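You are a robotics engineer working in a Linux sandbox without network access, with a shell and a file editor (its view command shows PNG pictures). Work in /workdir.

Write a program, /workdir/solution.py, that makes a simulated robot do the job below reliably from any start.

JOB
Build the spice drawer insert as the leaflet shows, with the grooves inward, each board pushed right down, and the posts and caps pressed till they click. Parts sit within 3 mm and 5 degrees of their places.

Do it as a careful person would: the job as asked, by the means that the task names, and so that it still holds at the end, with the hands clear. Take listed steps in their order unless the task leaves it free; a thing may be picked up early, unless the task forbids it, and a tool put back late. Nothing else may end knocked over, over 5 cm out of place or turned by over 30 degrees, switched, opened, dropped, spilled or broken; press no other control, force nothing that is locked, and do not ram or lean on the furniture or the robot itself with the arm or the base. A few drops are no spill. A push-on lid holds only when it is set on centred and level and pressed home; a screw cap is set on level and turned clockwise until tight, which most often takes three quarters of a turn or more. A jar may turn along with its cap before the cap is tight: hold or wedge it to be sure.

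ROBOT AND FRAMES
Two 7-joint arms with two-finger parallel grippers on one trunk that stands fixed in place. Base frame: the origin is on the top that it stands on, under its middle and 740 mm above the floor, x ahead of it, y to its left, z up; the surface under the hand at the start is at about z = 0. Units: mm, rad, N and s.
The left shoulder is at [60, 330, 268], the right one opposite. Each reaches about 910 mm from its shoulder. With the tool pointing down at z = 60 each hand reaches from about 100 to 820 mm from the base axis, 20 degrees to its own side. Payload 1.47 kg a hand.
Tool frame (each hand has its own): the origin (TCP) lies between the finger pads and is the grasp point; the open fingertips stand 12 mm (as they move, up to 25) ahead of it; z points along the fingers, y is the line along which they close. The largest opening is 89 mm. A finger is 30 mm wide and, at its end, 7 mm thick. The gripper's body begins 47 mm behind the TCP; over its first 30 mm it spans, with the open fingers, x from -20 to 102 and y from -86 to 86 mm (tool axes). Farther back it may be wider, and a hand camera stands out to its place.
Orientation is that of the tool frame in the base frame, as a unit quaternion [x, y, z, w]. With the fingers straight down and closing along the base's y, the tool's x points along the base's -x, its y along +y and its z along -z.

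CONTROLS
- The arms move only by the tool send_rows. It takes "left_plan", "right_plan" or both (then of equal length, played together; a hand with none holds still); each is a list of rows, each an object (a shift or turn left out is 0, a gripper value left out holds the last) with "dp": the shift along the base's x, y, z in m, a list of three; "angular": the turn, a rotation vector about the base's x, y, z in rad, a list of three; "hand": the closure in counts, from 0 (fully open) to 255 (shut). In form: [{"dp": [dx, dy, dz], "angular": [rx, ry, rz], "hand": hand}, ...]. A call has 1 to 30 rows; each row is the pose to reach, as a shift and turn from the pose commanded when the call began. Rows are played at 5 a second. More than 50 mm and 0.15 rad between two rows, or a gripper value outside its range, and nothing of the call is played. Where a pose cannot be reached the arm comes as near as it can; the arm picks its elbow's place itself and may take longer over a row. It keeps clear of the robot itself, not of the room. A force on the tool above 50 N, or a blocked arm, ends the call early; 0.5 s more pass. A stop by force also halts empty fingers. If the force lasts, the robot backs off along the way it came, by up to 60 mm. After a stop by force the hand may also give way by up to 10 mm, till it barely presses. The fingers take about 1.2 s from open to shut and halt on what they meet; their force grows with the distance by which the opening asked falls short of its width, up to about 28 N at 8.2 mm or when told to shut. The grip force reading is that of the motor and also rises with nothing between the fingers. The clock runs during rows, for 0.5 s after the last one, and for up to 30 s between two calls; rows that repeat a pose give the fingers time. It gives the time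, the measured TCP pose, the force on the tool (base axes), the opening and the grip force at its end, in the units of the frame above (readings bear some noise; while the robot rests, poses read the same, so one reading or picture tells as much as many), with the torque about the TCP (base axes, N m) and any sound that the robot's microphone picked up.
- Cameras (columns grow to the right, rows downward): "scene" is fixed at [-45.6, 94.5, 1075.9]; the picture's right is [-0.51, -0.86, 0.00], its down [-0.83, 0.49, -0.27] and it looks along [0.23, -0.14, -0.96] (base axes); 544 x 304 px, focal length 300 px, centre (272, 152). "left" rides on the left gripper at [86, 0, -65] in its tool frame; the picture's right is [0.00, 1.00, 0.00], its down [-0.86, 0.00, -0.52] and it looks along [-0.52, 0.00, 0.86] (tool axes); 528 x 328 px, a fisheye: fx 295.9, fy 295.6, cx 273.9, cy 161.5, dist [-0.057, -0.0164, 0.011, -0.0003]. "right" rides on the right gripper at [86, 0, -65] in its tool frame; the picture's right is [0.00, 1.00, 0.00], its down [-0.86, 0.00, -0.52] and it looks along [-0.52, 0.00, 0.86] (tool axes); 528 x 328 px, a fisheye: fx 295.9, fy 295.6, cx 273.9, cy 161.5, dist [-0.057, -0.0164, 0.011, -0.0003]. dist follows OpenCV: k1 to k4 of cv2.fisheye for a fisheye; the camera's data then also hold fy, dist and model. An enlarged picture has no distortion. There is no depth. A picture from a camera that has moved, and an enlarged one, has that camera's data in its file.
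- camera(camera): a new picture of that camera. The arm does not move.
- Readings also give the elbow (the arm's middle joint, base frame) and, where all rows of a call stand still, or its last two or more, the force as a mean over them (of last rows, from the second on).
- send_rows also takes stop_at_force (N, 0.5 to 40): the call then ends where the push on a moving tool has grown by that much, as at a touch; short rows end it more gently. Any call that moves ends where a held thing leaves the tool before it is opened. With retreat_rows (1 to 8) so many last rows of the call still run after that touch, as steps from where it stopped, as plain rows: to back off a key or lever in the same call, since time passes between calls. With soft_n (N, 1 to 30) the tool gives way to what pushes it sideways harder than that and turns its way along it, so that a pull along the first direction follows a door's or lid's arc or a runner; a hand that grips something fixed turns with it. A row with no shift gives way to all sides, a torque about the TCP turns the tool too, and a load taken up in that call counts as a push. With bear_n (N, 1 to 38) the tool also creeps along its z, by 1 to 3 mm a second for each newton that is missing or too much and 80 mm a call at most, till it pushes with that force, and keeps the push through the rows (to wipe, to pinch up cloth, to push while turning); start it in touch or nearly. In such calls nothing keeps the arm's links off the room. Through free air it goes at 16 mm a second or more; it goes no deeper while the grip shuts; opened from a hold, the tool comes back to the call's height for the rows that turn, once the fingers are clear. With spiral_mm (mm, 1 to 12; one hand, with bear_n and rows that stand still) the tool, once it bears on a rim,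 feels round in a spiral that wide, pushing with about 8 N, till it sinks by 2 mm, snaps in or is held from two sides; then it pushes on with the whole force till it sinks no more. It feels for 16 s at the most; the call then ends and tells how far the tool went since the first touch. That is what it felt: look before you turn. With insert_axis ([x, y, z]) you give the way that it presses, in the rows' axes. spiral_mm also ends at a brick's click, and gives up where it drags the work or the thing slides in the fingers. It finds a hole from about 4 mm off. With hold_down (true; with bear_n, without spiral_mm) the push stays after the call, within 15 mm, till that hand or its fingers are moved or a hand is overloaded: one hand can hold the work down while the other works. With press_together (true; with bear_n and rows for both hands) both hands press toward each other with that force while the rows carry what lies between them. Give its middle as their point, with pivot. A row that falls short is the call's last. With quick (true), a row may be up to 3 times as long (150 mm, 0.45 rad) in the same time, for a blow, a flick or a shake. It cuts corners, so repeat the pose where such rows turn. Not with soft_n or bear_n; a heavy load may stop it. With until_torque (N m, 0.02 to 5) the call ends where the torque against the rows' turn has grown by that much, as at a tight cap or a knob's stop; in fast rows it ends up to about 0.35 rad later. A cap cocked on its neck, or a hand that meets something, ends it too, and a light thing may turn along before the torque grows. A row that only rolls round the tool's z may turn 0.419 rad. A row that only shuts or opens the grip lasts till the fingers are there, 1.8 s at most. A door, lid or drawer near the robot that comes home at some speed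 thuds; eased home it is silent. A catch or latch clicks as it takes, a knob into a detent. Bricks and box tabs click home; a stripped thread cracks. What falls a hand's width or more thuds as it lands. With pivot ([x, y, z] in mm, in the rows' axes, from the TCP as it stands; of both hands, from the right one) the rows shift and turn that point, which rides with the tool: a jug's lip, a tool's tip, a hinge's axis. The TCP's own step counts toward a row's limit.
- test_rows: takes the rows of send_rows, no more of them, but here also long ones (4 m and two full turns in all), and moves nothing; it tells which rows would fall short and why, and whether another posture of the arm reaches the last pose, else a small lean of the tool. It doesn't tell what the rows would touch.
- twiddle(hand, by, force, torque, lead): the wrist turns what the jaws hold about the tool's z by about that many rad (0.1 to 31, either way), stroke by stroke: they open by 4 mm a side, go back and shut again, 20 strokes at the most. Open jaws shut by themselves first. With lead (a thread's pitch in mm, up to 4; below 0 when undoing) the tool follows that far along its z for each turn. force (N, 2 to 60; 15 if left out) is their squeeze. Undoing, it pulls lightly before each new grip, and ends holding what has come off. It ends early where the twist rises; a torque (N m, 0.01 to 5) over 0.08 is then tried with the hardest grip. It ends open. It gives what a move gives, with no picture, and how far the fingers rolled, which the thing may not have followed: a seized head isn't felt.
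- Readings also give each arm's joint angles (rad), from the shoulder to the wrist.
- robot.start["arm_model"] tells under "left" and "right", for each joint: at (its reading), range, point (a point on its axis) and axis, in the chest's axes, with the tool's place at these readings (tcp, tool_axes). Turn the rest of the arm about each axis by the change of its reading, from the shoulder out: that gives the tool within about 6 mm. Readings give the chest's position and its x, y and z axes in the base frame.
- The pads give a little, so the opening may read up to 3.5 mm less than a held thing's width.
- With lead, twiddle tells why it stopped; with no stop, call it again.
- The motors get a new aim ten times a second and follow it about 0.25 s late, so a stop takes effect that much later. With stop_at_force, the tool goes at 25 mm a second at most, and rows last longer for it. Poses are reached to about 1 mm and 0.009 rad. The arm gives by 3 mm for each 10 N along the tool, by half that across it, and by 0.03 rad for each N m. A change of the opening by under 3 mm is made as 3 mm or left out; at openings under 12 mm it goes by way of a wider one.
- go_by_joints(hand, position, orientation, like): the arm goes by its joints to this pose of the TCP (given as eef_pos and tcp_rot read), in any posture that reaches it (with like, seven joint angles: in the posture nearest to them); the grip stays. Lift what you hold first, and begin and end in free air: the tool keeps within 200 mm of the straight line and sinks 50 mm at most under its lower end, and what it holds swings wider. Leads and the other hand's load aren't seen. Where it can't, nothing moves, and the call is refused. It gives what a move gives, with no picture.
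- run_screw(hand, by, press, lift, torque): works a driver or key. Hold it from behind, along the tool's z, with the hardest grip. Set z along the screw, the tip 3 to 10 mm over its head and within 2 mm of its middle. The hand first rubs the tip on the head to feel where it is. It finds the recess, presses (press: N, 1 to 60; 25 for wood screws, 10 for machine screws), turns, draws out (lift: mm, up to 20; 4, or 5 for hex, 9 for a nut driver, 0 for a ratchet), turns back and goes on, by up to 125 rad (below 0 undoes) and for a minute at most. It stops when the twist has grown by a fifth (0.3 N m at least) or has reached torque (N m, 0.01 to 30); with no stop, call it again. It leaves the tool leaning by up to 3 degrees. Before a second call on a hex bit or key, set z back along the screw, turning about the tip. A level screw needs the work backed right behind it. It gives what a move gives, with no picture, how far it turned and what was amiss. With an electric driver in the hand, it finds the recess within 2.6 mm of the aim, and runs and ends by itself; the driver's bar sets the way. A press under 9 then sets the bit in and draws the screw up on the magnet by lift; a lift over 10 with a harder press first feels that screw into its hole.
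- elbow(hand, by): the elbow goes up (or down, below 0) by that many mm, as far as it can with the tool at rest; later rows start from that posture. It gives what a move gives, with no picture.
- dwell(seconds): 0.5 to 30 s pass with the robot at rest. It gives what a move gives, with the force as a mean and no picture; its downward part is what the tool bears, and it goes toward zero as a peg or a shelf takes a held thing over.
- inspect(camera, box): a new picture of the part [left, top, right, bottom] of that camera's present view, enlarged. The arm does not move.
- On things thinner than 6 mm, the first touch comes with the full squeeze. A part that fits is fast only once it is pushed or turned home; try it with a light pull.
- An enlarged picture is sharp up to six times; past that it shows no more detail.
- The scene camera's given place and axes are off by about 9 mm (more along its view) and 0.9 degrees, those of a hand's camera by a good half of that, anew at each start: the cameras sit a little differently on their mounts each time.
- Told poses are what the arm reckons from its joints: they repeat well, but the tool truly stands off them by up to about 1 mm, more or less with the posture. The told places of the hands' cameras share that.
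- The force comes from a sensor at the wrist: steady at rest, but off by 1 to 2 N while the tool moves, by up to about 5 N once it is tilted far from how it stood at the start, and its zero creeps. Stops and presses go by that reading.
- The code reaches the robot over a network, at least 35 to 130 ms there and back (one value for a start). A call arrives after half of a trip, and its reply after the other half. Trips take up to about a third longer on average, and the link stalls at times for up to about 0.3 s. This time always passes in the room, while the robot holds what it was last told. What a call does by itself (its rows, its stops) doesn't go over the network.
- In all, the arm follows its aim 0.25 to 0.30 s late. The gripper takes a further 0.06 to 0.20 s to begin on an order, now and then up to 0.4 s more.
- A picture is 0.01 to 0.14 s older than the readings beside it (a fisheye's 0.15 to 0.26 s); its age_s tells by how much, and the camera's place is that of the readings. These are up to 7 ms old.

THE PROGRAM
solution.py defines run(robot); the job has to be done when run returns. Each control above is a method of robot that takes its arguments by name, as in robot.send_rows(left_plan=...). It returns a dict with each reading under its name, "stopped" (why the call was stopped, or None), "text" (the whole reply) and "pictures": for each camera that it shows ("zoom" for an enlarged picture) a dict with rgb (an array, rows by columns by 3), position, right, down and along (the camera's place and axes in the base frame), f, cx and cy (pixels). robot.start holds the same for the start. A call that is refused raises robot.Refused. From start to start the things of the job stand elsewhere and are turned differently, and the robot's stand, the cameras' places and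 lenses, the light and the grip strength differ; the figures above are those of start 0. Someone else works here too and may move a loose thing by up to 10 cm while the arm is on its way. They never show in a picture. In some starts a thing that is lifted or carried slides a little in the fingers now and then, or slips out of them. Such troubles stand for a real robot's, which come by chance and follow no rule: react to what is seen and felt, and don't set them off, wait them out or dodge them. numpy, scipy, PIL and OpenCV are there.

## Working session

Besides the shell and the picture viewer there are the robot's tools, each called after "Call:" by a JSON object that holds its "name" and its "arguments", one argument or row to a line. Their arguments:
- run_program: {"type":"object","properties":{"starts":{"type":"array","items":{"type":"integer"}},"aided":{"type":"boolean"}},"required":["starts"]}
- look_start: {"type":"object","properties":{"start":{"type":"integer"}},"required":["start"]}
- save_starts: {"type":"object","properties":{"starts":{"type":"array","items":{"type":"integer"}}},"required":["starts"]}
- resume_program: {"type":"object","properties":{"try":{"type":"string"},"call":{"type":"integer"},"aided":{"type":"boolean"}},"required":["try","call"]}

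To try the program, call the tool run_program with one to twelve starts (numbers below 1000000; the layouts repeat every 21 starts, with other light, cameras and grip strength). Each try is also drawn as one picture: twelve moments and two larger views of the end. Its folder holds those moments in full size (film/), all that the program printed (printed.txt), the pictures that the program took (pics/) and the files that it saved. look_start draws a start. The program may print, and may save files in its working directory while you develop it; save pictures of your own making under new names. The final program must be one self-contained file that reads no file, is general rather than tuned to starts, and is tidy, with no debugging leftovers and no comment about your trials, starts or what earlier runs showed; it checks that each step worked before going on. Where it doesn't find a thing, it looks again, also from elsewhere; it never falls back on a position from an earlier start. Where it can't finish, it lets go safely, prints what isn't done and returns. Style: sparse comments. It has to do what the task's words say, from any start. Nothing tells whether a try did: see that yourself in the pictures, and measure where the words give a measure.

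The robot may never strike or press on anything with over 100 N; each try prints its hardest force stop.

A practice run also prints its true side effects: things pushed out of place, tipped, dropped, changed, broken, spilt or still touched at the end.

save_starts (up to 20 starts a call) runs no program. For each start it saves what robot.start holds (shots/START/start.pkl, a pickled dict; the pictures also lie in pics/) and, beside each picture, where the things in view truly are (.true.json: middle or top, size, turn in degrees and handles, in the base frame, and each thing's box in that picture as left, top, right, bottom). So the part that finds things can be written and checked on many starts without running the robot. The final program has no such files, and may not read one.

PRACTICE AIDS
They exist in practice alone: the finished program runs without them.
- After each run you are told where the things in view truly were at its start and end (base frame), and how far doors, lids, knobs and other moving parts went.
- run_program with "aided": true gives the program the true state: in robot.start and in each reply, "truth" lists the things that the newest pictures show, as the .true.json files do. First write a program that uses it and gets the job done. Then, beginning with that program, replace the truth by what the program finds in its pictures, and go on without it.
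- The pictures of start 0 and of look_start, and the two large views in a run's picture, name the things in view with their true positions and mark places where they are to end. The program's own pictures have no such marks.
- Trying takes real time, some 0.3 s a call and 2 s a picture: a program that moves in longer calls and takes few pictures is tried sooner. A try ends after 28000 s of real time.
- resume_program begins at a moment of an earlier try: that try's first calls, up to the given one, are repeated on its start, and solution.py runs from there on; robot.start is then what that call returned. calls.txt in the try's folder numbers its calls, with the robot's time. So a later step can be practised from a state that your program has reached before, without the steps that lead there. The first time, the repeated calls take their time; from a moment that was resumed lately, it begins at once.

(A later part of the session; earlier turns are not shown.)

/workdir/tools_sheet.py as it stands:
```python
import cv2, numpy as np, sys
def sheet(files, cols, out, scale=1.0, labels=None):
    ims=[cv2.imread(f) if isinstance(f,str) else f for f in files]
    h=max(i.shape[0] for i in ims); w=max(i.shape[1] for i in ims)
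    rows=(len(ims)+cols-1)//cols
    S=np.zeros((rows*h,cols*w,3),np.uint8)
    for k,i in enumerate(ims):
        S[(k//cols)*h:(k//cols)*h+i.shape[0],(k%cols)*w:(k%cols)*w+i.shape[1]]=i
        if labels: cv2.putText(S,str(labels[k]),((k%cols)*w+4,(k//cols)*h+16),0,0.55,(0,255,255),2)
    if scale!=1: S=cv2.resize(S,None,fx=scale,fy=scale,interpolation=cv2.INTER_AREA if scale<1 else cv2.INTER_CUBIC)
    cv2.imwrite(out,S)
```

```bash
cd /workdir && ls -la . src exp runs tmp | head -100 && cat src/a_core.py
```

```text
.:
total 76
drwxr-xr-x  9 agent agent  4096 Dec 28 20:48 .
drwxr-xr-x 22 root  root   4096 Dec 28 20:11 ..
drwxr-xr-x  2 agent agent  4096 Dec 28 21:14 exp
-rw-r--r--  1 agent agent  1181 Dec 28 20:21 geo.py
drwxr-xr-x  2 agent agent  4096 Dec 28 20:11 pics
drwxr-xr-x 33 agent agent  4096 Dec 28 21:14 runs
drwxr-xr-x 42 agent agent  4096 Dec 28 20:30 shots
-rw-r--r--  1 agent agent 31753 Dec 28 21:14 solution.py
drwxr-xr-x  2 agent agent  4096 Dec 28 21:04 src
drwxr-xr-x  3 agent agent  4096 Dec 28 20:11 start0
drwxr-xr-x  2 agent agent  4096 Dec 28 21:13 tmp
-rw-r--r--  1 agent agent   644 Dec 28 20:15 tools_sheet.py

exp:
total 44
drwxr-xr-x 2 agent agent 4096 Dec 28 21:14 .
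drwxr-xr-x 9 agent agent 4096 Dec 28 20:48 ..
-rw-r--r-- 1 agent agent 4695 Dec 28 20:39 ba0.py
-rw-r--r-- 1 agent agent 2119 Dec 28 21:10 data.py
-rw-r--r-- 1 agent agent 1015 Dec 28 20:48 devwrap.py
-rw-r--r-- 1 agent agent 2071 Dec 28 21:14 dims.py
-rw-r--r-- 1 agent agent 2066 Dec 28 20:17 lib0.py
-rw-r--r-- 1 agent agent 3522 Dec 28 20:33 lib1.py
-rw-r--r-- 1 agent agent 1340 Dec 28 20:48 survey0.py
-rw-r--r-- 1 agent agent 2050 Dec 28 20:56 survey1.py

runs:
total 132
drwxr-xr-x 33 agent agent 4096 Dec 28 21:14 .
drwxr-xr-x  9 agent agent 4096 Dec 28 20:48 ..
drwxr-xr-x  3 agent agent 4096 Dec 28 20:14 002_start1
drwxr-xr-x  4 agent agent 4096 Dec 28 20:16 003_start9
drwxr-xr-x  4 agent agent 4096 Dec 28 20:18 004_start0
drwxr-xr-x  4 agent agent 4096 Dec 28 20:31 006_start0
drwxr-xr-x  4 agent agent 4096 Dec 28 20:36 007_start0
drwxr-xr-x  4 agent agent 4096 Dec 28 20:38 008_start0
drwxr-xr-x  4 agent agent 4096 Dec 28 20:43 009_start0
drwxr-xr-x  4 agent agent 4096 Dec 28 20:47 010_start0
drwxr-xr-x  4 agent agent 4096 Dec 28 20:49 011_start10
drwxr-xr-x  4 agent agent 4096 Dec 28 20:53 012_start0
drwxr-xr-x  4 agent agent 4096 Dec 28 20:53 012_start1
drwxr-xr-x  4 agent agent 4096 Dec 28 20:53 012_start2
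drwxr-xr-x  4 agent agent 4096 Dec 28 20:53 012_start3
drwxr-xr-x  4 agent agent 4096 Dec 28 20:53 012_start4
drwxr-xr-x  4 agent agent 4096 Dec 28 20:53 012_start5
drwxr-xr-x  4 agent agent 4096 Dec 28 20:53 012_start6
drwxr-xr-x  4 agent agent 4096 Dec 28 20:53 012_start7
drwxr-xr-x  4 agent agent 4096 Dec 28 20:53 012_start8
drwxr-xr-x  4 agent agent 4096 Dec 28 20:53 012_start9
drwxr-xr-x  4 agent agent 4096 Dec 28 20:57 013_start10
drwxr-xr-x  4 agent agent 4096 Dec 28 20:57 013_start11
drwxr-xr-x  4 agent agent 4096 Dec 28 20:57 013_start12
drwxr-xr-x  4 agent agent 4096 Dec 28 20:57 013_start13
drwxr-xr-x  4 agent agent 4096 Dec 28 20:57 013_start14
drwxr-xr-x  4 agent agent 4096 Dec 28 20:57 013_start15
drwxr-xr-x  4 agent agent 4096 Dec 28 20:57 013_start16
drwxr-xr-x  4 agent agent 4096 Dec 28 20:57 013_start17
drwxr-xr-x  4 agent agent 4096 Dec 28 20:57 013_start18
drwxr-xr-x  4 agent agent 4096 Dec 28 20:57 013_start19
drwxr-xr-x  4 agent agent 4096 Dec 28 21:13 014_start0
drwxr-xr-x  4 agent agent 4096 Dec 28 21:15 015_start0

src:
total 44
drwxr-xr-x 2 agent agent  4096 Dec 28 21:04 .
drwxr-xr-x 9 agent agent  4096 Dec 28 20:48 ..
-rw-r--r-- 1 agent agent  4339 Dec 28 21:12 a_core.py
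-rw-r--r-- 1 agent agent 11144 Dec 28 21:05 b_see.py
-rw-r--r-- 1 agent agent  7307 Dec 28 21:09 c_parts.py
-rw-r--r-- 1 agent agent  5877 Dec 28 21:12 d_arm.py

tmp:
total 5680
drwxr-xr-x 2 agent agent    4096 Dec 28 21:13 .
drwxr-xr-x 9 agent agent    4096 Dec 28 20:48 ..
-rw-r--r-- 1 agent agent    1686 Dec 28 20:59 col.py
-rw-r--r-- 1 agent agent     470 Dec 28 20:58 mos.py
-rw-r--r-- 1 agent agent    9973 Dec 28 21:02 mounts.pkl
-rw-r--r-- 1 agent agent 2386794 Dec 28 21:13 s.png
-rw-r--r-- 1 agent agent 1420242 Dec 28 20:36 s1.png
-rw-r--r-- 1 agent agent 1925435 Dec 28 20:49 s2.png
-rw-r--r-- 1 agent agent    1042 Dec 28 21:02 t1.py
-rw-r--r-- 1 agent agent     629 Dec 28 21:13 t10.py
-rw-r--r-- 1 agent agent     515 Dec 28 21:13 t11.py
-rw-r--r-- 1 agent agent     616 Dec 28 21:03 t2.py
-rw-r--r-- 1 agent agent    1086 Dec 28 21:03 t3.py
-rw-r--r-- 1 agent agent     404 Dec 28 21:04 t4.py
-rw-r--r-- 1 agent agent     898 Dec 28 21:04 t5.py
-rw-r--r-- 1 agent agent     742 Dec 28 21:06 t6.py
-rw-r--r-- 1 agent agent     199 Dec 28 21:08 t7.py
-rw-r--r-- 1 agent agent     802 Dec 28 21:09 t8.py
-rw-r--r-- 1 agent agent    1158 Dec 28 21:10 t9.py
-rw-r--r-- 1 agent agent     290 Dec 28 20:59 z.py
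"""Builds the spice drawer insert: posts, sides, dividers and caps, in the leaflet's order."""
import itertools

import cv2
import numpy as np
from scipy.ndimage import gaussian_filter1d
from scipy.spatial.transform import Rotation

DOWN = np.diag([-1.0, 1.0, -1.0])
LENS = np.array([[0.0, -0.8561, -0.5168, 86.2], [1.0, 0.0, 0.0, 0.0],
                 [0.0, -0.5168, 0.8561, -64.6], [0.0, 0.0, 0.0, 1.0]])
MOUNT_PRIOR = (0.5, 0.5, 0.5, 0.25, 0.25, 0.25)
TIP = 25.3


class Trouble(Exception):
    """A step did not go as planned."""


class Slipped(Trouble):
    """The held part has left the fingers."""


# ---------------------------------------------------------------- geometry

def rot(axis, deg):
    return Rotation.from_euler(axis, deg, degrees=True).as_matrix()


def frame(p=(0, 0, 0), R=None):
    T = np.eye(4)
    T[:3, 3] = p
    if R is not None:
        T[:3, :3] = R
    return T


def flat(x, y, yaw=0.0, z=0.0):
    return frame((x, y, z), rot('z', yaw))


def inv(T):
    return frame(-T[:3, :3].T @ T[:3, 3], T[:3, :3].T)


def apply(T, P):
    return np.asarray(P, float) @ T[:3, :3].T + T[:3, 3]


def moved(T, dx=0.0, dy=0.0, dz=0.0):
    return frame((dx, dy, dz)) @ T


def at_height(T, z):
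    return moved(T, dz=z - T[2, 3])


def twist(v):
    """Frame from a shift in mm and a rotation vector in mrad."""
    return frame(v[:3], Rotation.from_rotvec(np.asarray(v[3:6]) / 1000).as_matrix())


def gap(A, B):
    """Shift and rotation vector that take A to B."""
    return B[:3, 3] - A[:3, 3], Rotation.from_matrix(B[:3, :3] @ A[:3, :3].T).as_rotvec()


def blend(A, B, t):
    d, w = gap(A, B)
    return frame(A[:3, 3] + t * d, Rotation.from_rotvec(t * w).as_matrix() @ A[:3, :3])


def nudged(T, v):
    """T shifted by v[:3] and turned about its own origin by the rotation vector v[3:]."""
    return frame(T[:3, 3] + v[:3], Rotation.from_rotvec(v[3:]).as_matrix() @ T[:3, :3])


def fill(path, step, turn):
    """Poses along a path, after its first one, at most a step and a turn apart."""
    poses = []
    for A, B in zip(path, path[1:]):
        d, w = gap(A, B)
        n = max(1, int(np.ceil(max(norm(d) / step, norm(w) / turn))))
        poses += [blend(A, B, k / n) for k in range(1, n + 1)]
    return poses


def norm(v):
    return np.linalg.norm(v, axis=-1)


def wrap(deg, period=360.0):
    return (deg + period / 2) % period - period / 2


def yaw_of(T):
    return np.degrees(np.arctan2(T[1, 0], T[0, 0]))


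def wrist(yaw, lean=0.0):
    """Tool axes; a positive lean raises the camera's side."""
    return rot('z', yaw) @ rot('y', lean) @ DOWN


def wrist_angles(T):
    """Yaw and lean of a tool whose jaws close level."""
    yaw = np.degrees(np.arctan2(-T[0, 1], T[1, 1]))
    z = rot('z', -yaw) @ T[:3, 2]
    return yaw, np.degrees(np.arctan2(-z[0], -z[2]))


def view_pose(point, dist, yaw, lean, above=6.0):
    """Tool pose from which the point shows a little above the picture's middle."""
    R = wrist(yaw, lean)
    a = np.radians(above)
    return frame(np.asarray(point, float) - R @ apply(LENS, (0, -dist * np.sin(a), dist * np.cos(a))), R)


def box(T, lo, hi):
    lo, hi = np.array(lo, float), np.array(hi, float)
    return T @ frame((lo + hi) / 2), np.abs(hi - lo) / 2


def hidden(eye, P, boxes, grow=0.0):
    """Which points lie behind one of the boxes as seen from the eye."""
    out = np.zeros(P.shape[:-1], bool)
    for T, half in boxes:
        o = (eye - T[:3, 3]) @ T[:3, :3]
        d = (P - eye) @ T[:3, :3]
        d = np.where(np.abs(d) < 1e-9, 1e-9, d)
        a, b = (-half - grow - o) / d, (half + grow - o) / d
        near, far = np.minimum(a, b).max(-1), np.maximum(a, b).min(-1)
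        out |= (near < far) & (far > 0) & (near < 1)
    return out


def tip_reach(width):
    return float(np.interp(width, [0, 25, 47, 68, 89], [24.6, TIP, 23.6, 19.2, 12.3]))


def finger_boxes(width):
    tip, boxes = tip_reach(width), []
    for s in (1, -1):
        y = width / 2
        boxes += [box(np.eye(4), (-16.5, s * y, tip - 42), (16.5, s * (y + 7), tip)),
                  box(np.eye(4), (-8, s * y, tip - 42), (8, s * (y + 13), tip - 11)),
                  box(np.eye(4), (-17, s * y, tip - 62), (17, s * (y + 19), tip - 40)),
                  box(np.eye(4), (-17, s * y, tip - 95), (17, s * min(y + 53, 87), tip - 58))]
    return boxes
```

```bash
cd /workdir && cat src/b_see.py src/c_parts.py
```

```text
# ---------------------------------------------------------------- pictures

class Camera:
    """What is learnt about a hand camera: how it sits on its mount and how it shows the table's colour."""

    def __init__(self):
        self.mount = np.zeros(6)
        self.table = None


class View:
    """A hand camera's picture, with the tool pose that it was taken from."""

    def __init__(self, pic, camera, width):
        self.rgb = np.asarray(pic['rgb'], np.float32)
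        u, _, v = np.linalg.svd(np.array([pic['right'], pic['down'], pic['along']], float).T)
        self.told = frame(pic['position'], u @ v)
        self.tool = self.told @ inv(LENS)
        self.dist = pic.get('dist') if pic.get('model') == 'fisheye' else None
        self.f = np.array([pic['f'], pic.get('fy') or pic['f']], float)
        self.c = np.array([pic['cx'], pic['cy']], float) - (0.0 if self.dist is None else 0.45)
        self.size = np.array(self.rgb.shape[1::-1])
        self.blockers = [(self.tool @ T, half) for T, half in finger_boxes(width)]
        self.camera, self.maps = camera, {}
        if camera.table is None:
            camera.table = self.table_colour()

    @property
    def cam(self):
        return self.told @ twist(self.camera.mount)

    @property
    def eye(self):
        return self.cam[:3, 3]

    def px(self, P, cam=None):
        cam = self.cam if cam is None else cam
        q = (np.asarray(P, float) - cam[:3, 3]) @ cam[:3, :3]
        if self.dist is None:
            return self.c + self.f * q[..., :2] / np.maximum(q[..., 2:], 1e-3)
        r = np.maximum(np.hypot(q[..., 0], q[..., 1]), 1e-9)
        a = np.minimum(np.arctan2(r, q[..., 2]), 1.5)
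        k, a2 = self.dist, a * a
        a = a * (1 + a2 * (k[0] + a2 * (k[1] + a2 * (k[2] + a2 * k[3]))))
        return self.c + self.f * q[..., :2] * (a / r)[..., None]

    def inside(self, uv, margin=1.0):
        ok = ((uv >= margin) & (uv <= self.size - 1 - margin)).all(-1)
        return ok if self.dist is None else ok & (norm(uv - self.c) < 285 - margin)

    def shows(self, P, margin=1.0, grow=2.0):
        P = np.asarray(P, float)
        return self.inside(self.px(P), margin) & ~hidden(self.eye, P, self.blockers, grow)

    def sample(self, image, uv):
        shape = uv.shape[:-1]
        uv = uv.reshape(-1, 2).astype(np.float32)
        n = len(uv)
        uv = np.concatenate([uv, np.zeros((1024 - n % 1024, 2), np.float32)]).reshape(-1, 1024, 2)
        out = cv2.remap(image, uv, None, cv2.INTER_LINEAR, borderMode=cv2.BORDER_REPLICATE)
        return out.reshape((-1,) + image.shape[2:])[:n].reshape(shape + image.shape[2:])

    def mean(self, kind, P):
        """The mean of a map over those of the points that show."""
        P = np.asarray(P, float).reshape(-1, 3)
        P = P[self.shows(P)]
        return float(self.sample(self[kind], self.px(P)).mean()) if len(P) else np.nan

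    def table_colour(self):
        P = grid((0, 600, -700, 380), 8.0, 0.0)
        c = np.log(self.sample(cv2.blur(self.rgb, (3, 3)), self.px(P))[self.shows(P)] + 2)
        c = c[c[:, 1] > np.percentile(c[:, 1], 25)]
        red = c[:, 0] - c[:, 1]
        return np.exp(np.median(c[np.abs(red - np.percentile(red, 15)) < 0.06], 0)).astype(np.float32)

    def __getitem__(self, kind):
        """A map of the picture, with the colours taken relative to the table's."""
        if not self.maps:
            rel = (self.rgb + 2) / self.camera.table
            r, g, b = np.log(cv2.GaussianBlur(rel, (0, 0), 0.7 if self.dist is not None else 1.5)).transpose(2, 0, 1)
            wood, grey = ramp(r - b, 0.14, 0.32), ramp((r + b) / 2 - g, 0.05, 0.14)
            table = (1 - wood) * (1 - grey)
            level = np.median(g[table > 0.8]) if (table > 0.8).mean() > 0.05 else 0.0
            dark, redness = ramp(level - g, 0.35, 0.7), r - g - 0.2 * (g - level)
            r, g, b = (rel / np.exp(level)).transpose(2, 0, 1)
            self.maps = dict(wood=wood, table=table, metal=grey * (1 - wood) * (1 - dark), black=grey * (1 - wood) * dark,
                             bright=0.55 * r + 0.35 * g + 0.1 * b, timber=r - 0.75 * b, steel=3 * (b - 0.85 * g),
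                             shade=-(r + g + b) / 3, pale=wood * (1 - dark), redness=redness)
        return np.ascontiguousarray(self.maps[kind], np.float32)


def ramp(x, lo, hi):
    return np.clip((x - lo) / (hi - lo), 0, 1)


def grid(area, res, z):
    x, y = np.meshgrid(np.arange(area[0], area[1], res), np.arange(area[2], area[3], res))
    return np.stack([x, y, np.full_like(x, z)], -1)


def around(T, r):
    return T[0, 3] - r, T[0, 3] + r, T[1, 3] - r, T[1, 3] + r


def rect(a, b, x=0.0, y=0.0):
    return np.array([(x - a, y - b), (x + a, y - b), (x + a, y + b), (x - a, y + b)], float)


def disc(r, n=24):
    a = np.arange(n) * 2 * np.pi / n
    return r * np.c_[np.cos(a), np.sin(a)]


def stencil(polygons, yaw, res, half):
    size = 2 * half + 1
    fine = np.zeros((4 * size, 4 * size), np.uint8)
    for p in polygons:
        uv = 4 * (p @ rot('z', yaw)[:2, :2].T / res + half) + 1.5
        cv2.fillPoly(fine, [np.round(16 * uv).astype(np.int32)], 255, shift=4)
    return cv2.resize(fine, (size, size), interpolation=cv2.INTER_AREA).astype(np.float32) / 255


def match(image, seen, P, cores, rims, yaws, apart, count=1):
    """Places on a level grid where the image is high within all cores and low in all rims, as (score, pose)."""
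    res = P[0, 1, 0] - P[0, 0, 0]
    half = int(max(norm(p).max() for p in cores + rims) / res) + 1
    seen = seen.astype(np.float32)
    best, turn = np.full(seen.shape, -1.0), np.zeros(seen.shape)

    def mean(kernel, unseen):
        weight = cv2.filter2D(seen, -1, kernel / kernel.sum(), borderType=cv2.BORDER_CONSTANT)
        total = cv2.filter2D(image * seen, -1, kernel / kernel.sum(), borderType=cv2.BORDER_CONSTANT)
        return np.where(weight > 0.5, total / np.maximum(weight, 0.5), unseen)

    for yaw in yaws:
        outside = 1 - stencil(cores, yaw, res, half)
        score = (np.min([mean(stencil([p], yaw, res, half), -9) for p in cores], 0)
                 - np.max([mean(stencil([p], yaw, res, half) * outside, 9) for p in rims], 0))
        turn, best = np.where(score > best, yaw, turn), np.maximum(score, best)
    found = []
    for _ in range(count):
        k = np.unravel_index(best.argmax(), best.shape)
        if best[k] > 0:
            found.append((float(best[k]), flat(P[k][0], P[k][1], turn[k], P[k][2])))
        best[norm(P[..., :2] - P[k][:2]) < apart] = -1
    return found


def scan(view, kind, area, res, z, *args):
    P = grid(area, res, z)
    return match(view.sample(view[kind], view.px(P)), view.shows(P), P, *args)


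class Outline:
    """Points on a thing's edges, with the edge's direction and the side on which the picture is higher."""

    def __init__(self, kind):
        self.kind = kind
        self.P, self.along, self.high = np.zeros((3, 0, 3))

    def line(self, a, b, high, step, trim=0.0):
        a, b = np.array(a, float), np.array(b, float)
        length = norm(b - a)
        n = max(1, round((length - 2 * trim) / step))
        t = trim + (np.arange(n) + 0.5) * (length - 2 * trim) / n
        along = np.tile((b - a) / length, (n, 1))
        self.P = np.r_[self.P, a + t[:, None] * along]
        self.along, self.high = np.r_[self.along, along], np.r_[self.high, np.tile(high, (n, 1))]
        return self

    def loop(self, polygon, z, step, sign=1, trim=0.0, skip=()):
        """The edges of a level, anticlockwise polygon; the picture is higher inside it if the sign is positive."""
        for k, (a, b) in enumerate(zip(polygon, np.roll(polygon, -1, 0))):
            if k not in skip:
                self.line((*a, z), (*b, z), sign * np.array([a[1] - b[1], b[0] - a[0], 0]) / norm(b - a), step, trim)
        return self


def find_edges(view, outline, T, reach, blockers=()):
    """Looks for each edge point within reach (mm) of its expected place.

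    Gives the points tried, which of them were found, where in the picture, the normals there and pixels per mm.
    """
    P = apply(T, outline.P)
    uv = view.px(P)
    tried = np.flatnonzero(view.shows(P, 4, 1.0) & ~hidden(view.eye, P, blockers, 0.8))
    P, uv = P[tried], uv[tried]
    t = view.px(P + 0.1 * outline.along[tried] @ T[:3, :3].T) - uv
    t /= norm(t)[:, None] + 1e-9
    n = np.c_[-t[:, 1], t[:, 0]]
    scale = ((view.px(P + 0.1 * outline.high[tried] @ T[:3, :3].T) - uv) * n).sum(1) / 0.1
    n, scale = n * np.sign(scale)[:, None], np.abs(scale)
    radius = np.clip(reach * scale, 1.5, 45)
    s = np.arange(-radius.max(initial=2) - 4, radius.max(initial=2) + 4, 0.5)
    xy = uv[:, None, None] + s[:, None, None] * n[:, None, None] + np.arange(-2.0, 3)[:, None] * t[:, None, None]
    slope = 2 * gaussian_filter1d(view.sample(view[outline.kind], xy).mean(2), 2 if view.dist is not None else 3, 1, order=1)
    near = np.abs(s) <= radius[:, None]
    peak = (slope >= np.roll(slope, 1, 1)) & (slope >= np.roll(slope, -1, 1)) & near
    k = (peak * np.sqrt(np.maximum(slope, 0)) * (1 - 0.5 * (s / radius[:, None]) ** 2)).argmax(1).clip(1, len(s) - 2)
    i = np.arange(len(k))
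    a, b, c = slope[i, k - 1], slope[i, k], slope[i, k + 1]
    at = uv + n * (s[k] + 0.25 * np.clip((a - c) / np.minimum(a - 2 * b + c, -1e-9), -1, 1))[:, None]
    return tried, peak[i, k] & (b > 0.012) & view.inside(at, 2), at, n, scale


def fit(views, outline, T, free, reaches, blockers=(), camera=None):
    """Moves a thing (and the mount of a camera, if given) until its edges meet those in the pictures.

    The free motions are indices into its own shift and turn. Gives the pose and the share of edge points that agree.
    """
    free, share = list(free), 0.0
    for reach in reaches:
        seen = [(view, *find_edges(view, outline, T, reach, blockers)) for view in views]
        if sum(ok.sum() for _, _, ok, *_ in seen) < 8:
            return T, 0.0

        def placed(x):
            v = np.zeros(6)
            v[free] = x[:len(free)]
            return T @ twist(v)

        def misses(x):
            out, Q = [], apply(placed(x), outline.P)
            for view, tried, ok, at, n, scale in seen:
                cam = view.told @ twist(x[-6:]) if camera else view.cam
                miss = ((view.px(Q[tried[ok]], cam) - at[ok]) * n[ok]).sum(1)
                out.append(miss / np.maximum(0.25 * reach * scale[ok], 0.4))
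            return np.concatenate(out)

        x = np.r_[np.zeros(len(free)), camera.mount if camera else []]
        prior = np.r_[np.where(np.array(free) < 3, 0.02, 0.002), MOUNT_PRIOR if camera else []] ** 2
        miss = misses(x)
        J = np.stack([(misses(x + step) - miss) / 0.01 for step in 0.01 * np.eye(len(x))], 1)
        for k in range(8):
            Jw = J / (1 + (miss / max(1, 4 - k)) ** 2)[:, None]
            x = x - np.linalg.solve(Jw.T @ J + np.diag(prior), Jw.T @ miss + prior * x)
            miss = misses(x)
        T = placed(x)
        if camera:
            camera.mount = x[-6:]
        share = (np.abs(miss) < 2).sum() / sum(len(tried) for _, tried, *_ in seen)
    return T, share


# ---------------------------------------------------------------- the parts

LEVEL = (0, 1, 5)
SOCKETS = np.array([(135, 95), (-135, 95), (-135, -95), (135, -95)], float)
BASE_TOP = 12.0

BASE_EDGES = Outline('bright').loop(rect(150, 110), 0, 5, trim=2).loop(rect(128, 88), 0.3, 5, -1, trim=2)
for corner in SOCKETS:
    BASE_EDGES.loop(rect(6.4, 6.4, *corner), 0, 2.2, -1, trim=2)


def spot_base(view):
    found = scan(view, 'pale', (-60, 700, -560, 200), 5.0, BASE_TOP, [rect(150, 110)], [rect(168, 128)], range(0, 180, 3), 100)
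    return found[0][1] if found and found[0][0] > 0.45 else None


class Board:
    """A kind of board. Its frame lies in the middle of the top edge, with x along it and y out of the grooved face."""

    def __init__(self, name, length, thick, height, grooves=(), slots=()):
        self.name, self.length, self.thick, self.height, self.grooves = name, length, thick, height, grooves
        self.body = (-length / 2, -thick / 2, -height), (length / 2, thick / 2, 0)
        a, b = length / 2, thick / 2
        self.map = 'bright' if grooves else 'timber'
        self.plain = Outline(self.map).loop(rect(a, b), 0, 4, trim=1, skip=(1, 3)).loop(rect(a, b), 0, 0.5, trim=1, skip=(0, 2))
        self.edges = Outline(self.map)
        ends = [-a] + [x + s * 4.5 for x in slots for s in (-1, 1)] + [a]
        for x0, x1 in zip(ends[::2], ends[1::2]):
            top = rect((x1 - x0) / 2, b, (x0 + x1) / 2)
            self.edges.loop(top, 0, 0.6, trim=1, skip=(0, 2)).loop(top, 0, 2.5, trim=1, skip=(1, 2, 3) if grooves else (1, 3))
        if grooves:
            ends = [-a] + [x + s * 3.25 for x in grooves for s in (-1, 1)] + [a]
            for x0, x1 in zip(ends[::2], ends[1::2]):
                self.edges.line((x0, b, 0), (x1, b, 0), (0, -1, 0), 2.5, 1)
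            for x in grooves:
                self.edges.loop(rect(3.25, 1.5, x, b - 1.5), 0, 0.4, -1, trim=0.7, skip=(2,))

    def spot(self, view, area, yaws, count):
        a, b = self.length / 2, self.thick / 2
        cores = [rect(a / 3, b, x) for x in (-a / 1.5, 0, a / 1.5)]
        rims = [rect(a, 1.5, 0, s * (b + 3)) for s in (1, -1)]
        rims += [rect(4, b, s * (a + x), 0) for s in (1, -1) for x in (5, 18)]
        line = grid((-a, a, 0, 1), 4.0, 0.0)
        return [(score, self, T) for score, T in scan(view, self.map, area, 2.0, self.height - 1, cores, rims, yaws, 20, count)
                if score > (0.2 if self.grooves else 0.09) and view.mean('wood', apply(T, line)) > 0.3
                and (view.mean('redness', apply(T, line)) < 0.37) == bool(self.grooves)]

    def measure(self, views, T):
        """The pose of the upright board, turned so that its grooves fit, or None."""
        T, _ = fit(views, self.plain, T, LEVEL, (4, 2, 1.2))
        if self.grooves:
            notches = 0.0
            for view, x, s in itertools.product(views, self.grooves, (1, -1)):
                notch = grid((x - 1.5, x + 1.6, s * 2.7 - 0.5, s * 2.7 + 0.6), 0.5, 0.0)
                before, at, after = (view.mean('bright', apply(T, notch + (dx, 0, 0))) for dx in (-8, 0, 8))
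                notches += s * np.nan_to_num(before + after - 2 * at)
            if abs(notches) < 0.5:
                return None
            T = T @ flat(0, 0, 0 if notches > 0 else 180)
        T, share = fit(views, self.edges, T, LEVEL, (1.5, 1))
        return T if share > 0.6 else None


LONG_SIDE = Board('long side', 256, 8, 55, grooves=(-65, 0, 65))
SHORT_SIDE = Board('short side', 176, 8, 55, grooves=(-31, 31))
LONG_DIVIDER = Board('long divider', 266, 5, 50, slots=(-65, 0, 65))
SHORT_DIVIDER = Board('short divider', 186, 5, 50)
BOARDS = LONG_SIDE, SHORT_SIDE, LONG_DIVIDER, SHORT_DIVIDER


def spot_boards(view, area):
    """The upright boards within the area, as (kind, pose)."""
    P = grid(area, 2.0, 52.0)
    image = view.sample(view['timber'], view.px(P))
    image = cv2.morphologyEx(cv2.GaussianBlur(image, (0, 0), 0.7), cv2.MORPH_TOPHAT, np.ones((6, 6)))
    weight = cv2.erode(view.shows(P).astype(np.uint8), np.ones((7, 7))) * view.sample(view['wood'], view.px(P))
    slope = (cv2.Scharr(image, -1, 1, 0) + 1j * cv2.Scharr(image, -1, 0, 1)) * weight
    yaw = np.degrees(np.angle((slope ** 2).sum())) / 2 + 90
    found = []
    for _, kind, T in sorted((c for kind in BOARDS for c in kind.spot(view, area, yaw + np.arange(-2, 3), 6)), key=lambda c: -c[0]):
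        offsets = [apply(inv(other), T[:3, 3]) for _, other in found]
        if not any(abs(x) < 170 and abs(y) < 22 for x, y, _ in offsets):
            found.append((kind, T))
    return found


class Small:
    """A post or a cap in one of its attitudes. Its frame lies under its middle, on what it rests on."""

    def __init__(self, name, kind, top, cores, rims, period, edges, body, least):
        self.name, self.map, self.top, self.cores, self.rims = name, kind, top, cores, rims
        self.period, self.edges, self.body, self.least = period, edges, body, least

    def spot(self, view, area, floor=0.0, count=6, res=2.0, yaws=None):
        yaws = np.arange(0, max(self.period, 1), 12) if yaws is None else yaws
        found = scan(view, self.map, area, res, floor + self.top, self.cores, self.rims, yaws, 20, count)
        return [(score, at_height(T, floor)) for score, T in found if score > self.least]

    def measure(self, views, T, reach=9.0, swing=15):
        """The pose of the part if it shows about there, or None."""
        yaws = yaw_of(T) + (np.arange(-swing, swing + 1, 5) if self.period else np.zeros(1))
        found = self.spot(views[0], around(T, reach + 50), T[2, 3], 3, 1.0, yaws)
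        found = [Q for _, Q in found if norm(Q[:2, 3] - T[:2, 3]) < 1.5 * reach]
        if not found:
            return None
        fits = [fit(views, self.edges, Q, LEVEL if self.period else (0, 1), (3, 1.5, 0.8, 0.6)) for Q in self.guesses(found[0])]
        T, self.share = max(fits, key=lambda f: f[1])
        self.shares = [f[1] for f in fits]
        return T if self.share > 0.55 else None

    def guesses(self, T):
        return [T] if self.period < 180 else [T @ flat(0, 0, yaw) @ frame((-2, 0, 0)) for yaw in (0, 180)]


RAIL, CORE = 3.125, 5.75
CROSS = Outline('steel')
for yaw in (0, 90, 180, 270):
    CROSS.loop(rect(RAIL, RAIL, 11 - RAIL, 11 - RAIL) @ rot('z', yaw)[:2, :2].T, 68, 0.5, trim=1.2)

LYING_EDGES = Outline('steel').loop(rect(5.5, CORE, -32), 11 + CORE, 0.4, trim=1, skip=(1,))
for y in (11 - RAIL, RAIL - 11):
    LYING_EDGES.loop(rect(28.5, RAIL, 2, y), 22, 0.4, trim=1, skip=(0, 2))
    LYING_EDGES.line((-26, np.sign(y) * 11, 22), (30, np.sign(y) * 11, 22), (0, -np.sign(y), 0), 2)

STANDING = Small('post', 'metal', 68, [rect(4, 4)] + [rect(2.5, 2.5, x, y) for x in (8, -8) for y in (8, -8)],
                 [rect(2, 13, x, 0) for x in (16, -16)] + [rect(13, 2, 0, y) for y in (16, -16)], 90, CROSS,
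                 ((-11, -11, 0), (11, 11, 75)), 0.3)
LYING = Small('post', 'metal', 20, [rect(14, 10, x) for x in (-14, 14)],
              [rect(30, 3, 0, y) for y in (22, -22)] + [rect(3, 14, x, 0) for x in (47, -47)], 180, LYING_EDGES,
              ((-37.5, -11, 0), (37.5, 11, 22)), 0.3)
CAP = Small('cap', 'black', 11, [disc(11)], [disc(22)], 0, Outline('shade').loop(disc(13.5, 48), 12, 1),
            ((-13.5, -13.5, 0), (13.5, 13.5, 15)), 0.3)
```

```bash
cd /workdir && cat src/d_arm.py exp/dims.py exp/devwrap.py exp/data.py
```

```text
# ---------------------------------------------------------------- arms

class Arm:
    """One arm: keeps track of the commanded pose and turns paths into rows."""

    def __init__(self, robot, name):
        self.robot, self.name = robot, name
        self.side = 1 if name == 'left' else -1
        self.shoulder = np.add(robot.start['chest position'], robot.start['arm_model'][name]['point'][0])
        self.camera = Camera()
        self.offset, self.looks = np.zeros(6), 0
        self.tare = np.zeros(3)
        self.read(robot.start)
        self.aim = self.pose

    def read(self, reply):
        key = self.name + '_'
        self.reading = frame(reply[key + 'eef_pos'], Rotation.from_quat(reply[key + 'tcp_rot']).as_matrix())
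        self.pose = nudged(self.reading, self.offset)
        self.force = np.array(reply[key + 'ft_force'], float) - self.tare
        self.torque = np.array(reply[key + 'wrist_torque'], float)
        self.width = float(reply[key + 'grip_width'])
        self.joints = np.array(reply[key + 'joint angles'], float)
        self.text = reply['text']
        self.resting = False

    def rows(self, poses, hand=None):
        rows = []
        for T in poses:
            d, w = gap(self.aim, T)
            rows.append({'dp': (d / 1000).tolist(), 'angular': w.tolist()})
            if hand is not None:
                rows[-1]['hand'] = round(float(np.clip((88.7 - hand) / 0.3495, 0, 255)))
        return {self.name + '_plan': rows}

    def send(self, poses, hand=None, **options):
        """Plays one call; returns whether it ended at a touch that was asked for."""
        try:
            reply = self.robot.send_rows(**self.rows(poses, hand), **options)
        except self.robot.Refused as why:
            raise Trouble(f'a move was refused: {why}') from None
        self.read(reply)
        stop = reply['stopped'] or ''
        short = 'out of reach' in self.text
        self.aim = self.pose if stop or short or 'bear_n' in options else poses[-1]
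        if 'left the tool' in stop:
            raise Slipped('the part slipped out of the fingers')
        if short:
            raise Trouble(f'the {self.name} arm fell short')
        if stop and 'as much as was asked' not in stop and not options.get('spiral_mm'):
            raise Trouble(stop)
        return bool(stop)

    def follow(self, path, step=36.0, turn=0.12, hand=None, **options):
        """Moves along straight lines through the poses; True where a touch ended it."""
        poses = fill([self.aim] + list(path), step, turn)
        for chunk in np.array_split(np.arange(len(poses)), -(-len(poses) // 22)):
            if self.send([poses[k] for k in chunk], hand, **options):
                return True
        d, w = gap(self.aim, self.pose)
        if norm(self.force) < 3:
            self.aim = blend(self.aim, self.pose, 1.0 if norm(d) > 2.5 or norm(w) > 0.02 else 0.25)
        return False

    def reaches(self, path, hand=None):
        try:
            return 'every row is in reach' in self.robot.test_rows(**self.rows(path, hand))['text']
        except self.robot.Refused:
            return False

    def open_to(self, width):
        self.send([self.aim], hand=width)

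    def shut(self):
        self.send([self.aim], hand=-1)

    def jump(self, T, like):
        """Goes by the joints to a pose in free air, in the posture nearest to the given one."""
        try:
            reply = self.robot.go_by_joints(hand=self.name, position=T[:3, 3].tolist(), like=list(like),
                                            orientation=Rotation.from_matrix(T[:3, :3]).as_quat().tolist())
        except self.robot.Refused:
            return False
        self.read(reply)
        self.aim = self.pose
        return not reply['stopped']

    def rest(self):
        if not self.resting:
            self.read(self.robot.dwell(seconds=0.5))
            self.resting = True

    def look(self):
        """A picture at rest; it also ties the arm's readings to the frame in which the cameras are told."""
        self.rest()
        view = View(self.robot.camera(camera=self.name)['pictures'][self.name], self.camera, self.width)
        self.looks += 1
        change = (np.concatenate(gap(self.reading, view.tool)) - self.offset) / min(self.looks, 6)
        self.offset = self.offset + change
        self.pose, self.aim = view.tool, nudged(self.aim, change)
        return view

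    def zoom(self, view, P, margin=8):
        """An enlarged picture of the part of the view that holds the points, or None."""
        uv = view.px(P)
        uv = uv[view.inside(uv, -margin)]
        if not len(uv):
            return None
        half = min(max(np.ptp(uv, axis=0).max() / 2 + margin, 36), 160)
        mid = np.clip((uv.min(0) + uv.max(0)) / 2, half, view.size - 1 - half)
        reply = self.robot.inspect(camera=self.name, box=[int(v) for v in (*(mid - half), *(mid + half))])
        return View(reply['pictures']['zoom'], self.camera, self.width)

    def bearing(self, T):
        """How far the wrist is turned from where the camera faces the shoulder, which is the end of its range."""
        x, y = T[:2, 3] - self.shoulder[:2]
        return (wrist_angles(T)[0] - np.degrees(np.arctan2(y, x))) % 360

    def swing(self, A, B):
        """Poses from A to B, with the wrist turning the way that keeps it within its range."""
        (yaw0, lean0), (yaw1, lean1) = wrist_angles(A), wrist_angles(B)
        (x0, y0), (x1, y1) = A[:2, 3] - self.shoulder[:2], B[:2, 3] - self.shoulder[:2]
        turn = self.bearing(B) - self.bearing(A) + wrap(np.degrees(np.arctan2(y1, x1) - np.arctan2(y0, x0)))
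        n = int(max(abs(turn) / 60, norm(B[:3, 3] - A[:3, 3]) / 250)) + 1
        between = [frame(blend(A, B, t)[:3, 3], wrist(yaw0 + t * turn, lean0 + t * (lean1 - lean0))) for t in np.arange(1, n) / n]
        return between + [B]



def eye_pose(eye,yaw,lean):
    R=wrist(yaw,lean); return frame(np.array(eye,float)-R@LENS[:3,3],R)
def run(robot):
    L,R=Arm(robot,'left'),Arm(robot,'right')
    for a in (L,R):
        p=a.pose[:3,3]
        a.follow([frame((min(p[0],380),p[1],370),a.pose[:3,:3])],step=45)
    for a in (L,R):
        a.jump(frame((330,330*a.side,350),wrist(90*a.side)),[0,-.4,0,2.0,0,1.5,-1.57])
    L.follow([frame((250,520,330),wrist(130))])
    def go(a,T):
        try: a.follow(a.swing(a.aim,T),step=45,turn=0.14)
        except Trouble as e: print('trouble',e,[l for l in a.text.split('\n') if 'reach' in l])
        return a.look()
    vs=[go(R,view_pose((310,-185,12),430,-90,24))]
    B=spot_base(vs[0]); c=B[:3,3]
    for d,yaw,lean in (((70,-90,300),-60,30),((-60,-10,290),-25,0),((0,130,300),-90,0),((-50,60,230),-120,35),((110,0,260),-175,0),((20,-70,210),-130,40)):
        vs.append(go(R,eye_pose(c+d,yaw,lean)))
    B,sh=fit(vs,BASE_EDGES,B,(0,1,2,5),(11,8,5,3,2,1.2,1.2),camera=R.camera)
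    print(B[:3,3],yaw_of(B),sh,R.camera.mount,R.offset)
    for v in vs:
        Q,sh=fit([v],BASE_EDGES,B,(0,1,2,5),(1.5,1.2)); print(Q[:3,3]-B[:3,3],round(yaw_of(Q)-yaw_of(B),3),round(sh,2))
    def shot(eye,yaw,lean,pts,r):
        R.follow([at_height(R.aim,max(R.aim[2,3],150))],step=45)
        T=eye_pose(eye,yaw,lean); R.follow(R.swing(R.aim,at_height(T,max(T[2,3],150))),step=45,turn=.14)
        v=go(R,T)
        for p in pts: R.zoom(v,np.array(list(itertools.product((-r,r),(-r,r),(0,))))+p,2); print(REC._n,p)
    shot((262,-566,190),-120,31,[(262,-566,12)],17)
    shot((262,-470,130),-90,0,[(262,-566,8)],17)
    shot((275,-398,220),-90,31,[(244,-380,55),(306,-415,55),(363,-380,55),(187,-415,55)],10)
    shot((290,-610,200),-90,45,[(244,-520,10),(306,-520,10),(363,-520,10),(363,-520,45)],16)
    shot((310,60,220),-90,31,[(245,55,55),(310,55,55),(375,55,55),(310,90,50),(375,90,50)],10)
    shot((320,190,220),-90,31,[(320,190,69)],14)
    shot((380,235,190),-90,0,[(375,125,40),(440,125,25),(320,190,10)],25)
    shot((190,273,200),-90,31,[(190,273,20)],42)

# ---- dev wrapper
import pickle as _pk, time as _tm
np.set_printoptions(precision=2, suppress=True, linewidth=220)
class _Rec:
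    def __init__(s, robot):
        s._r=robot; s.start=robot.start; s.Refused=robot.Refused; s._f=open('calls.pkl','wb'); s._n=0
        _pk.dump(('start',{},s._pack(robot.start)),s._f)
    def _pack(s,r):
        r=dict(r); r['pictures']={k:dict(p,rgb=cv2.imencode('.png',p['rgb'])[1]) for k,p in (r.get('pictures') or {}).items()}
        return r
    def __getattr__(s,name):
        fn=getattr(s._r,name)
        def call(**kw):
            s._n+=1
            try: r=fn(**kw)
            except s.Refused as e:
                _pk.dump((name,kw,str(e)),s._f); s._f.flush(); raise
            _pk.dump((name,kw,s._pack(r)),s._f); s._f.flush()
            return r
        return call
_run=run
def run(robot):
    global REC
    REC=_Rec(robot); t=_tm.time(); c=_tm.process_time()
    try: _run(REC)
    finally: print('real %.0f s, cpu %.0f s'%(_tm.time()-t,_tm.process_time()-c))
import sys,glob,pickle,time,os
sys.path.insert(0,'/workdir')
for _f in sorted(glob.glob('/workdir/src/*.py')): exec(compile(open(_f).read(),_f,'exec'))
from tools_sheet import sheet
np.set_printoptions(precision=2, suppress=True, linewidth=220)
def calls(run):
    f=open(run+'/calls.pkl','rb'); out=[]
    while True:
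        try: c=pickle.load(f)
        except Exception: return out
        if isinstance(c[2],dict):
            if 'left_grip_width' in c[2]: last=c[2]
            else: c[2].update({k:v for k,v in last.items() if k.startswith(('left_','right_'))})
        out.append(c)
def pic(p): return dict(p,rgb=cv2.imdecode(p['rgb'],1))
def view_of(c,cams):
    n,kw,r=c; cam=kw['camera']; p=r['pictures'].get('zoom') or r['pictures'][cam]
    v=View(pic(p),cams[cam],r[cam+'_grip_width']); v.name=cam; v.truth=r.get('truth'); return v
TAGS='Rcal0 Rcal1 Rcal2 Rcal3 Rcal4 Rlong Rshort Rcap0 Rcap1 Lpost0 Lpost1 Lcal0 Lcal1 Lcal2'.split()
def survey(i):
    cs=calls(f'/workdir/runs/01{2 if i<10 else 3}_start{i}'); out={}; k=-1; cams={'left':Camera(),'right':Camera()}
    for c in cs:
        if c[0]=='camera': k+=1; out[TAGS[k]]=view_of(c,cams); out[TAGS[k]].zooms=[]
        if c[0]=='inspect': out[TAGS[k]].zooms.append(view_of(c,cams))
    return out
def truth(V,name):
    out={}
    for v in V.values():
        for t in v.truth:
            if t['name']==name: out[tuple(t['centre'])]=t
    return list(out.values())
def ortho(v,x0,x1,y0,y1,res,z=0,image=None):
    X,Y=np.meshgrid(np.arange(x1,x0,-res),np.arange(y1,y0,-res),indexing='ij')
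    P=np.stack([X,Y,0*X+z],-1); uv=v.px(P)
    return v.sample(v.rgb if image is None else image,uv),v.inside(uv)&~hidden(v.eye,P,v.blockers,2),P
def bgr(im): return np.ascontiguousarray(np.clip(im,0,255).astype(np.uint8)[...,::-1])
def draw(v,outline,T,scale=1,im=None,col=(0,0,255)):
    if im is None: im=cv2.resize(bgr(v.rgb),None,fx=scale,fy=scale,interpolation=cv2.INTER_CUBIC)
    for u in v.px(apply(T,outline.P)):
        if np.abs(u).max()<3000: cv2.circle(im,tuple(np.round(((u+.5)*scale-.5)*16).astype(int)),12,col,-1,cv2.LINE_AA,4)
    return im
```

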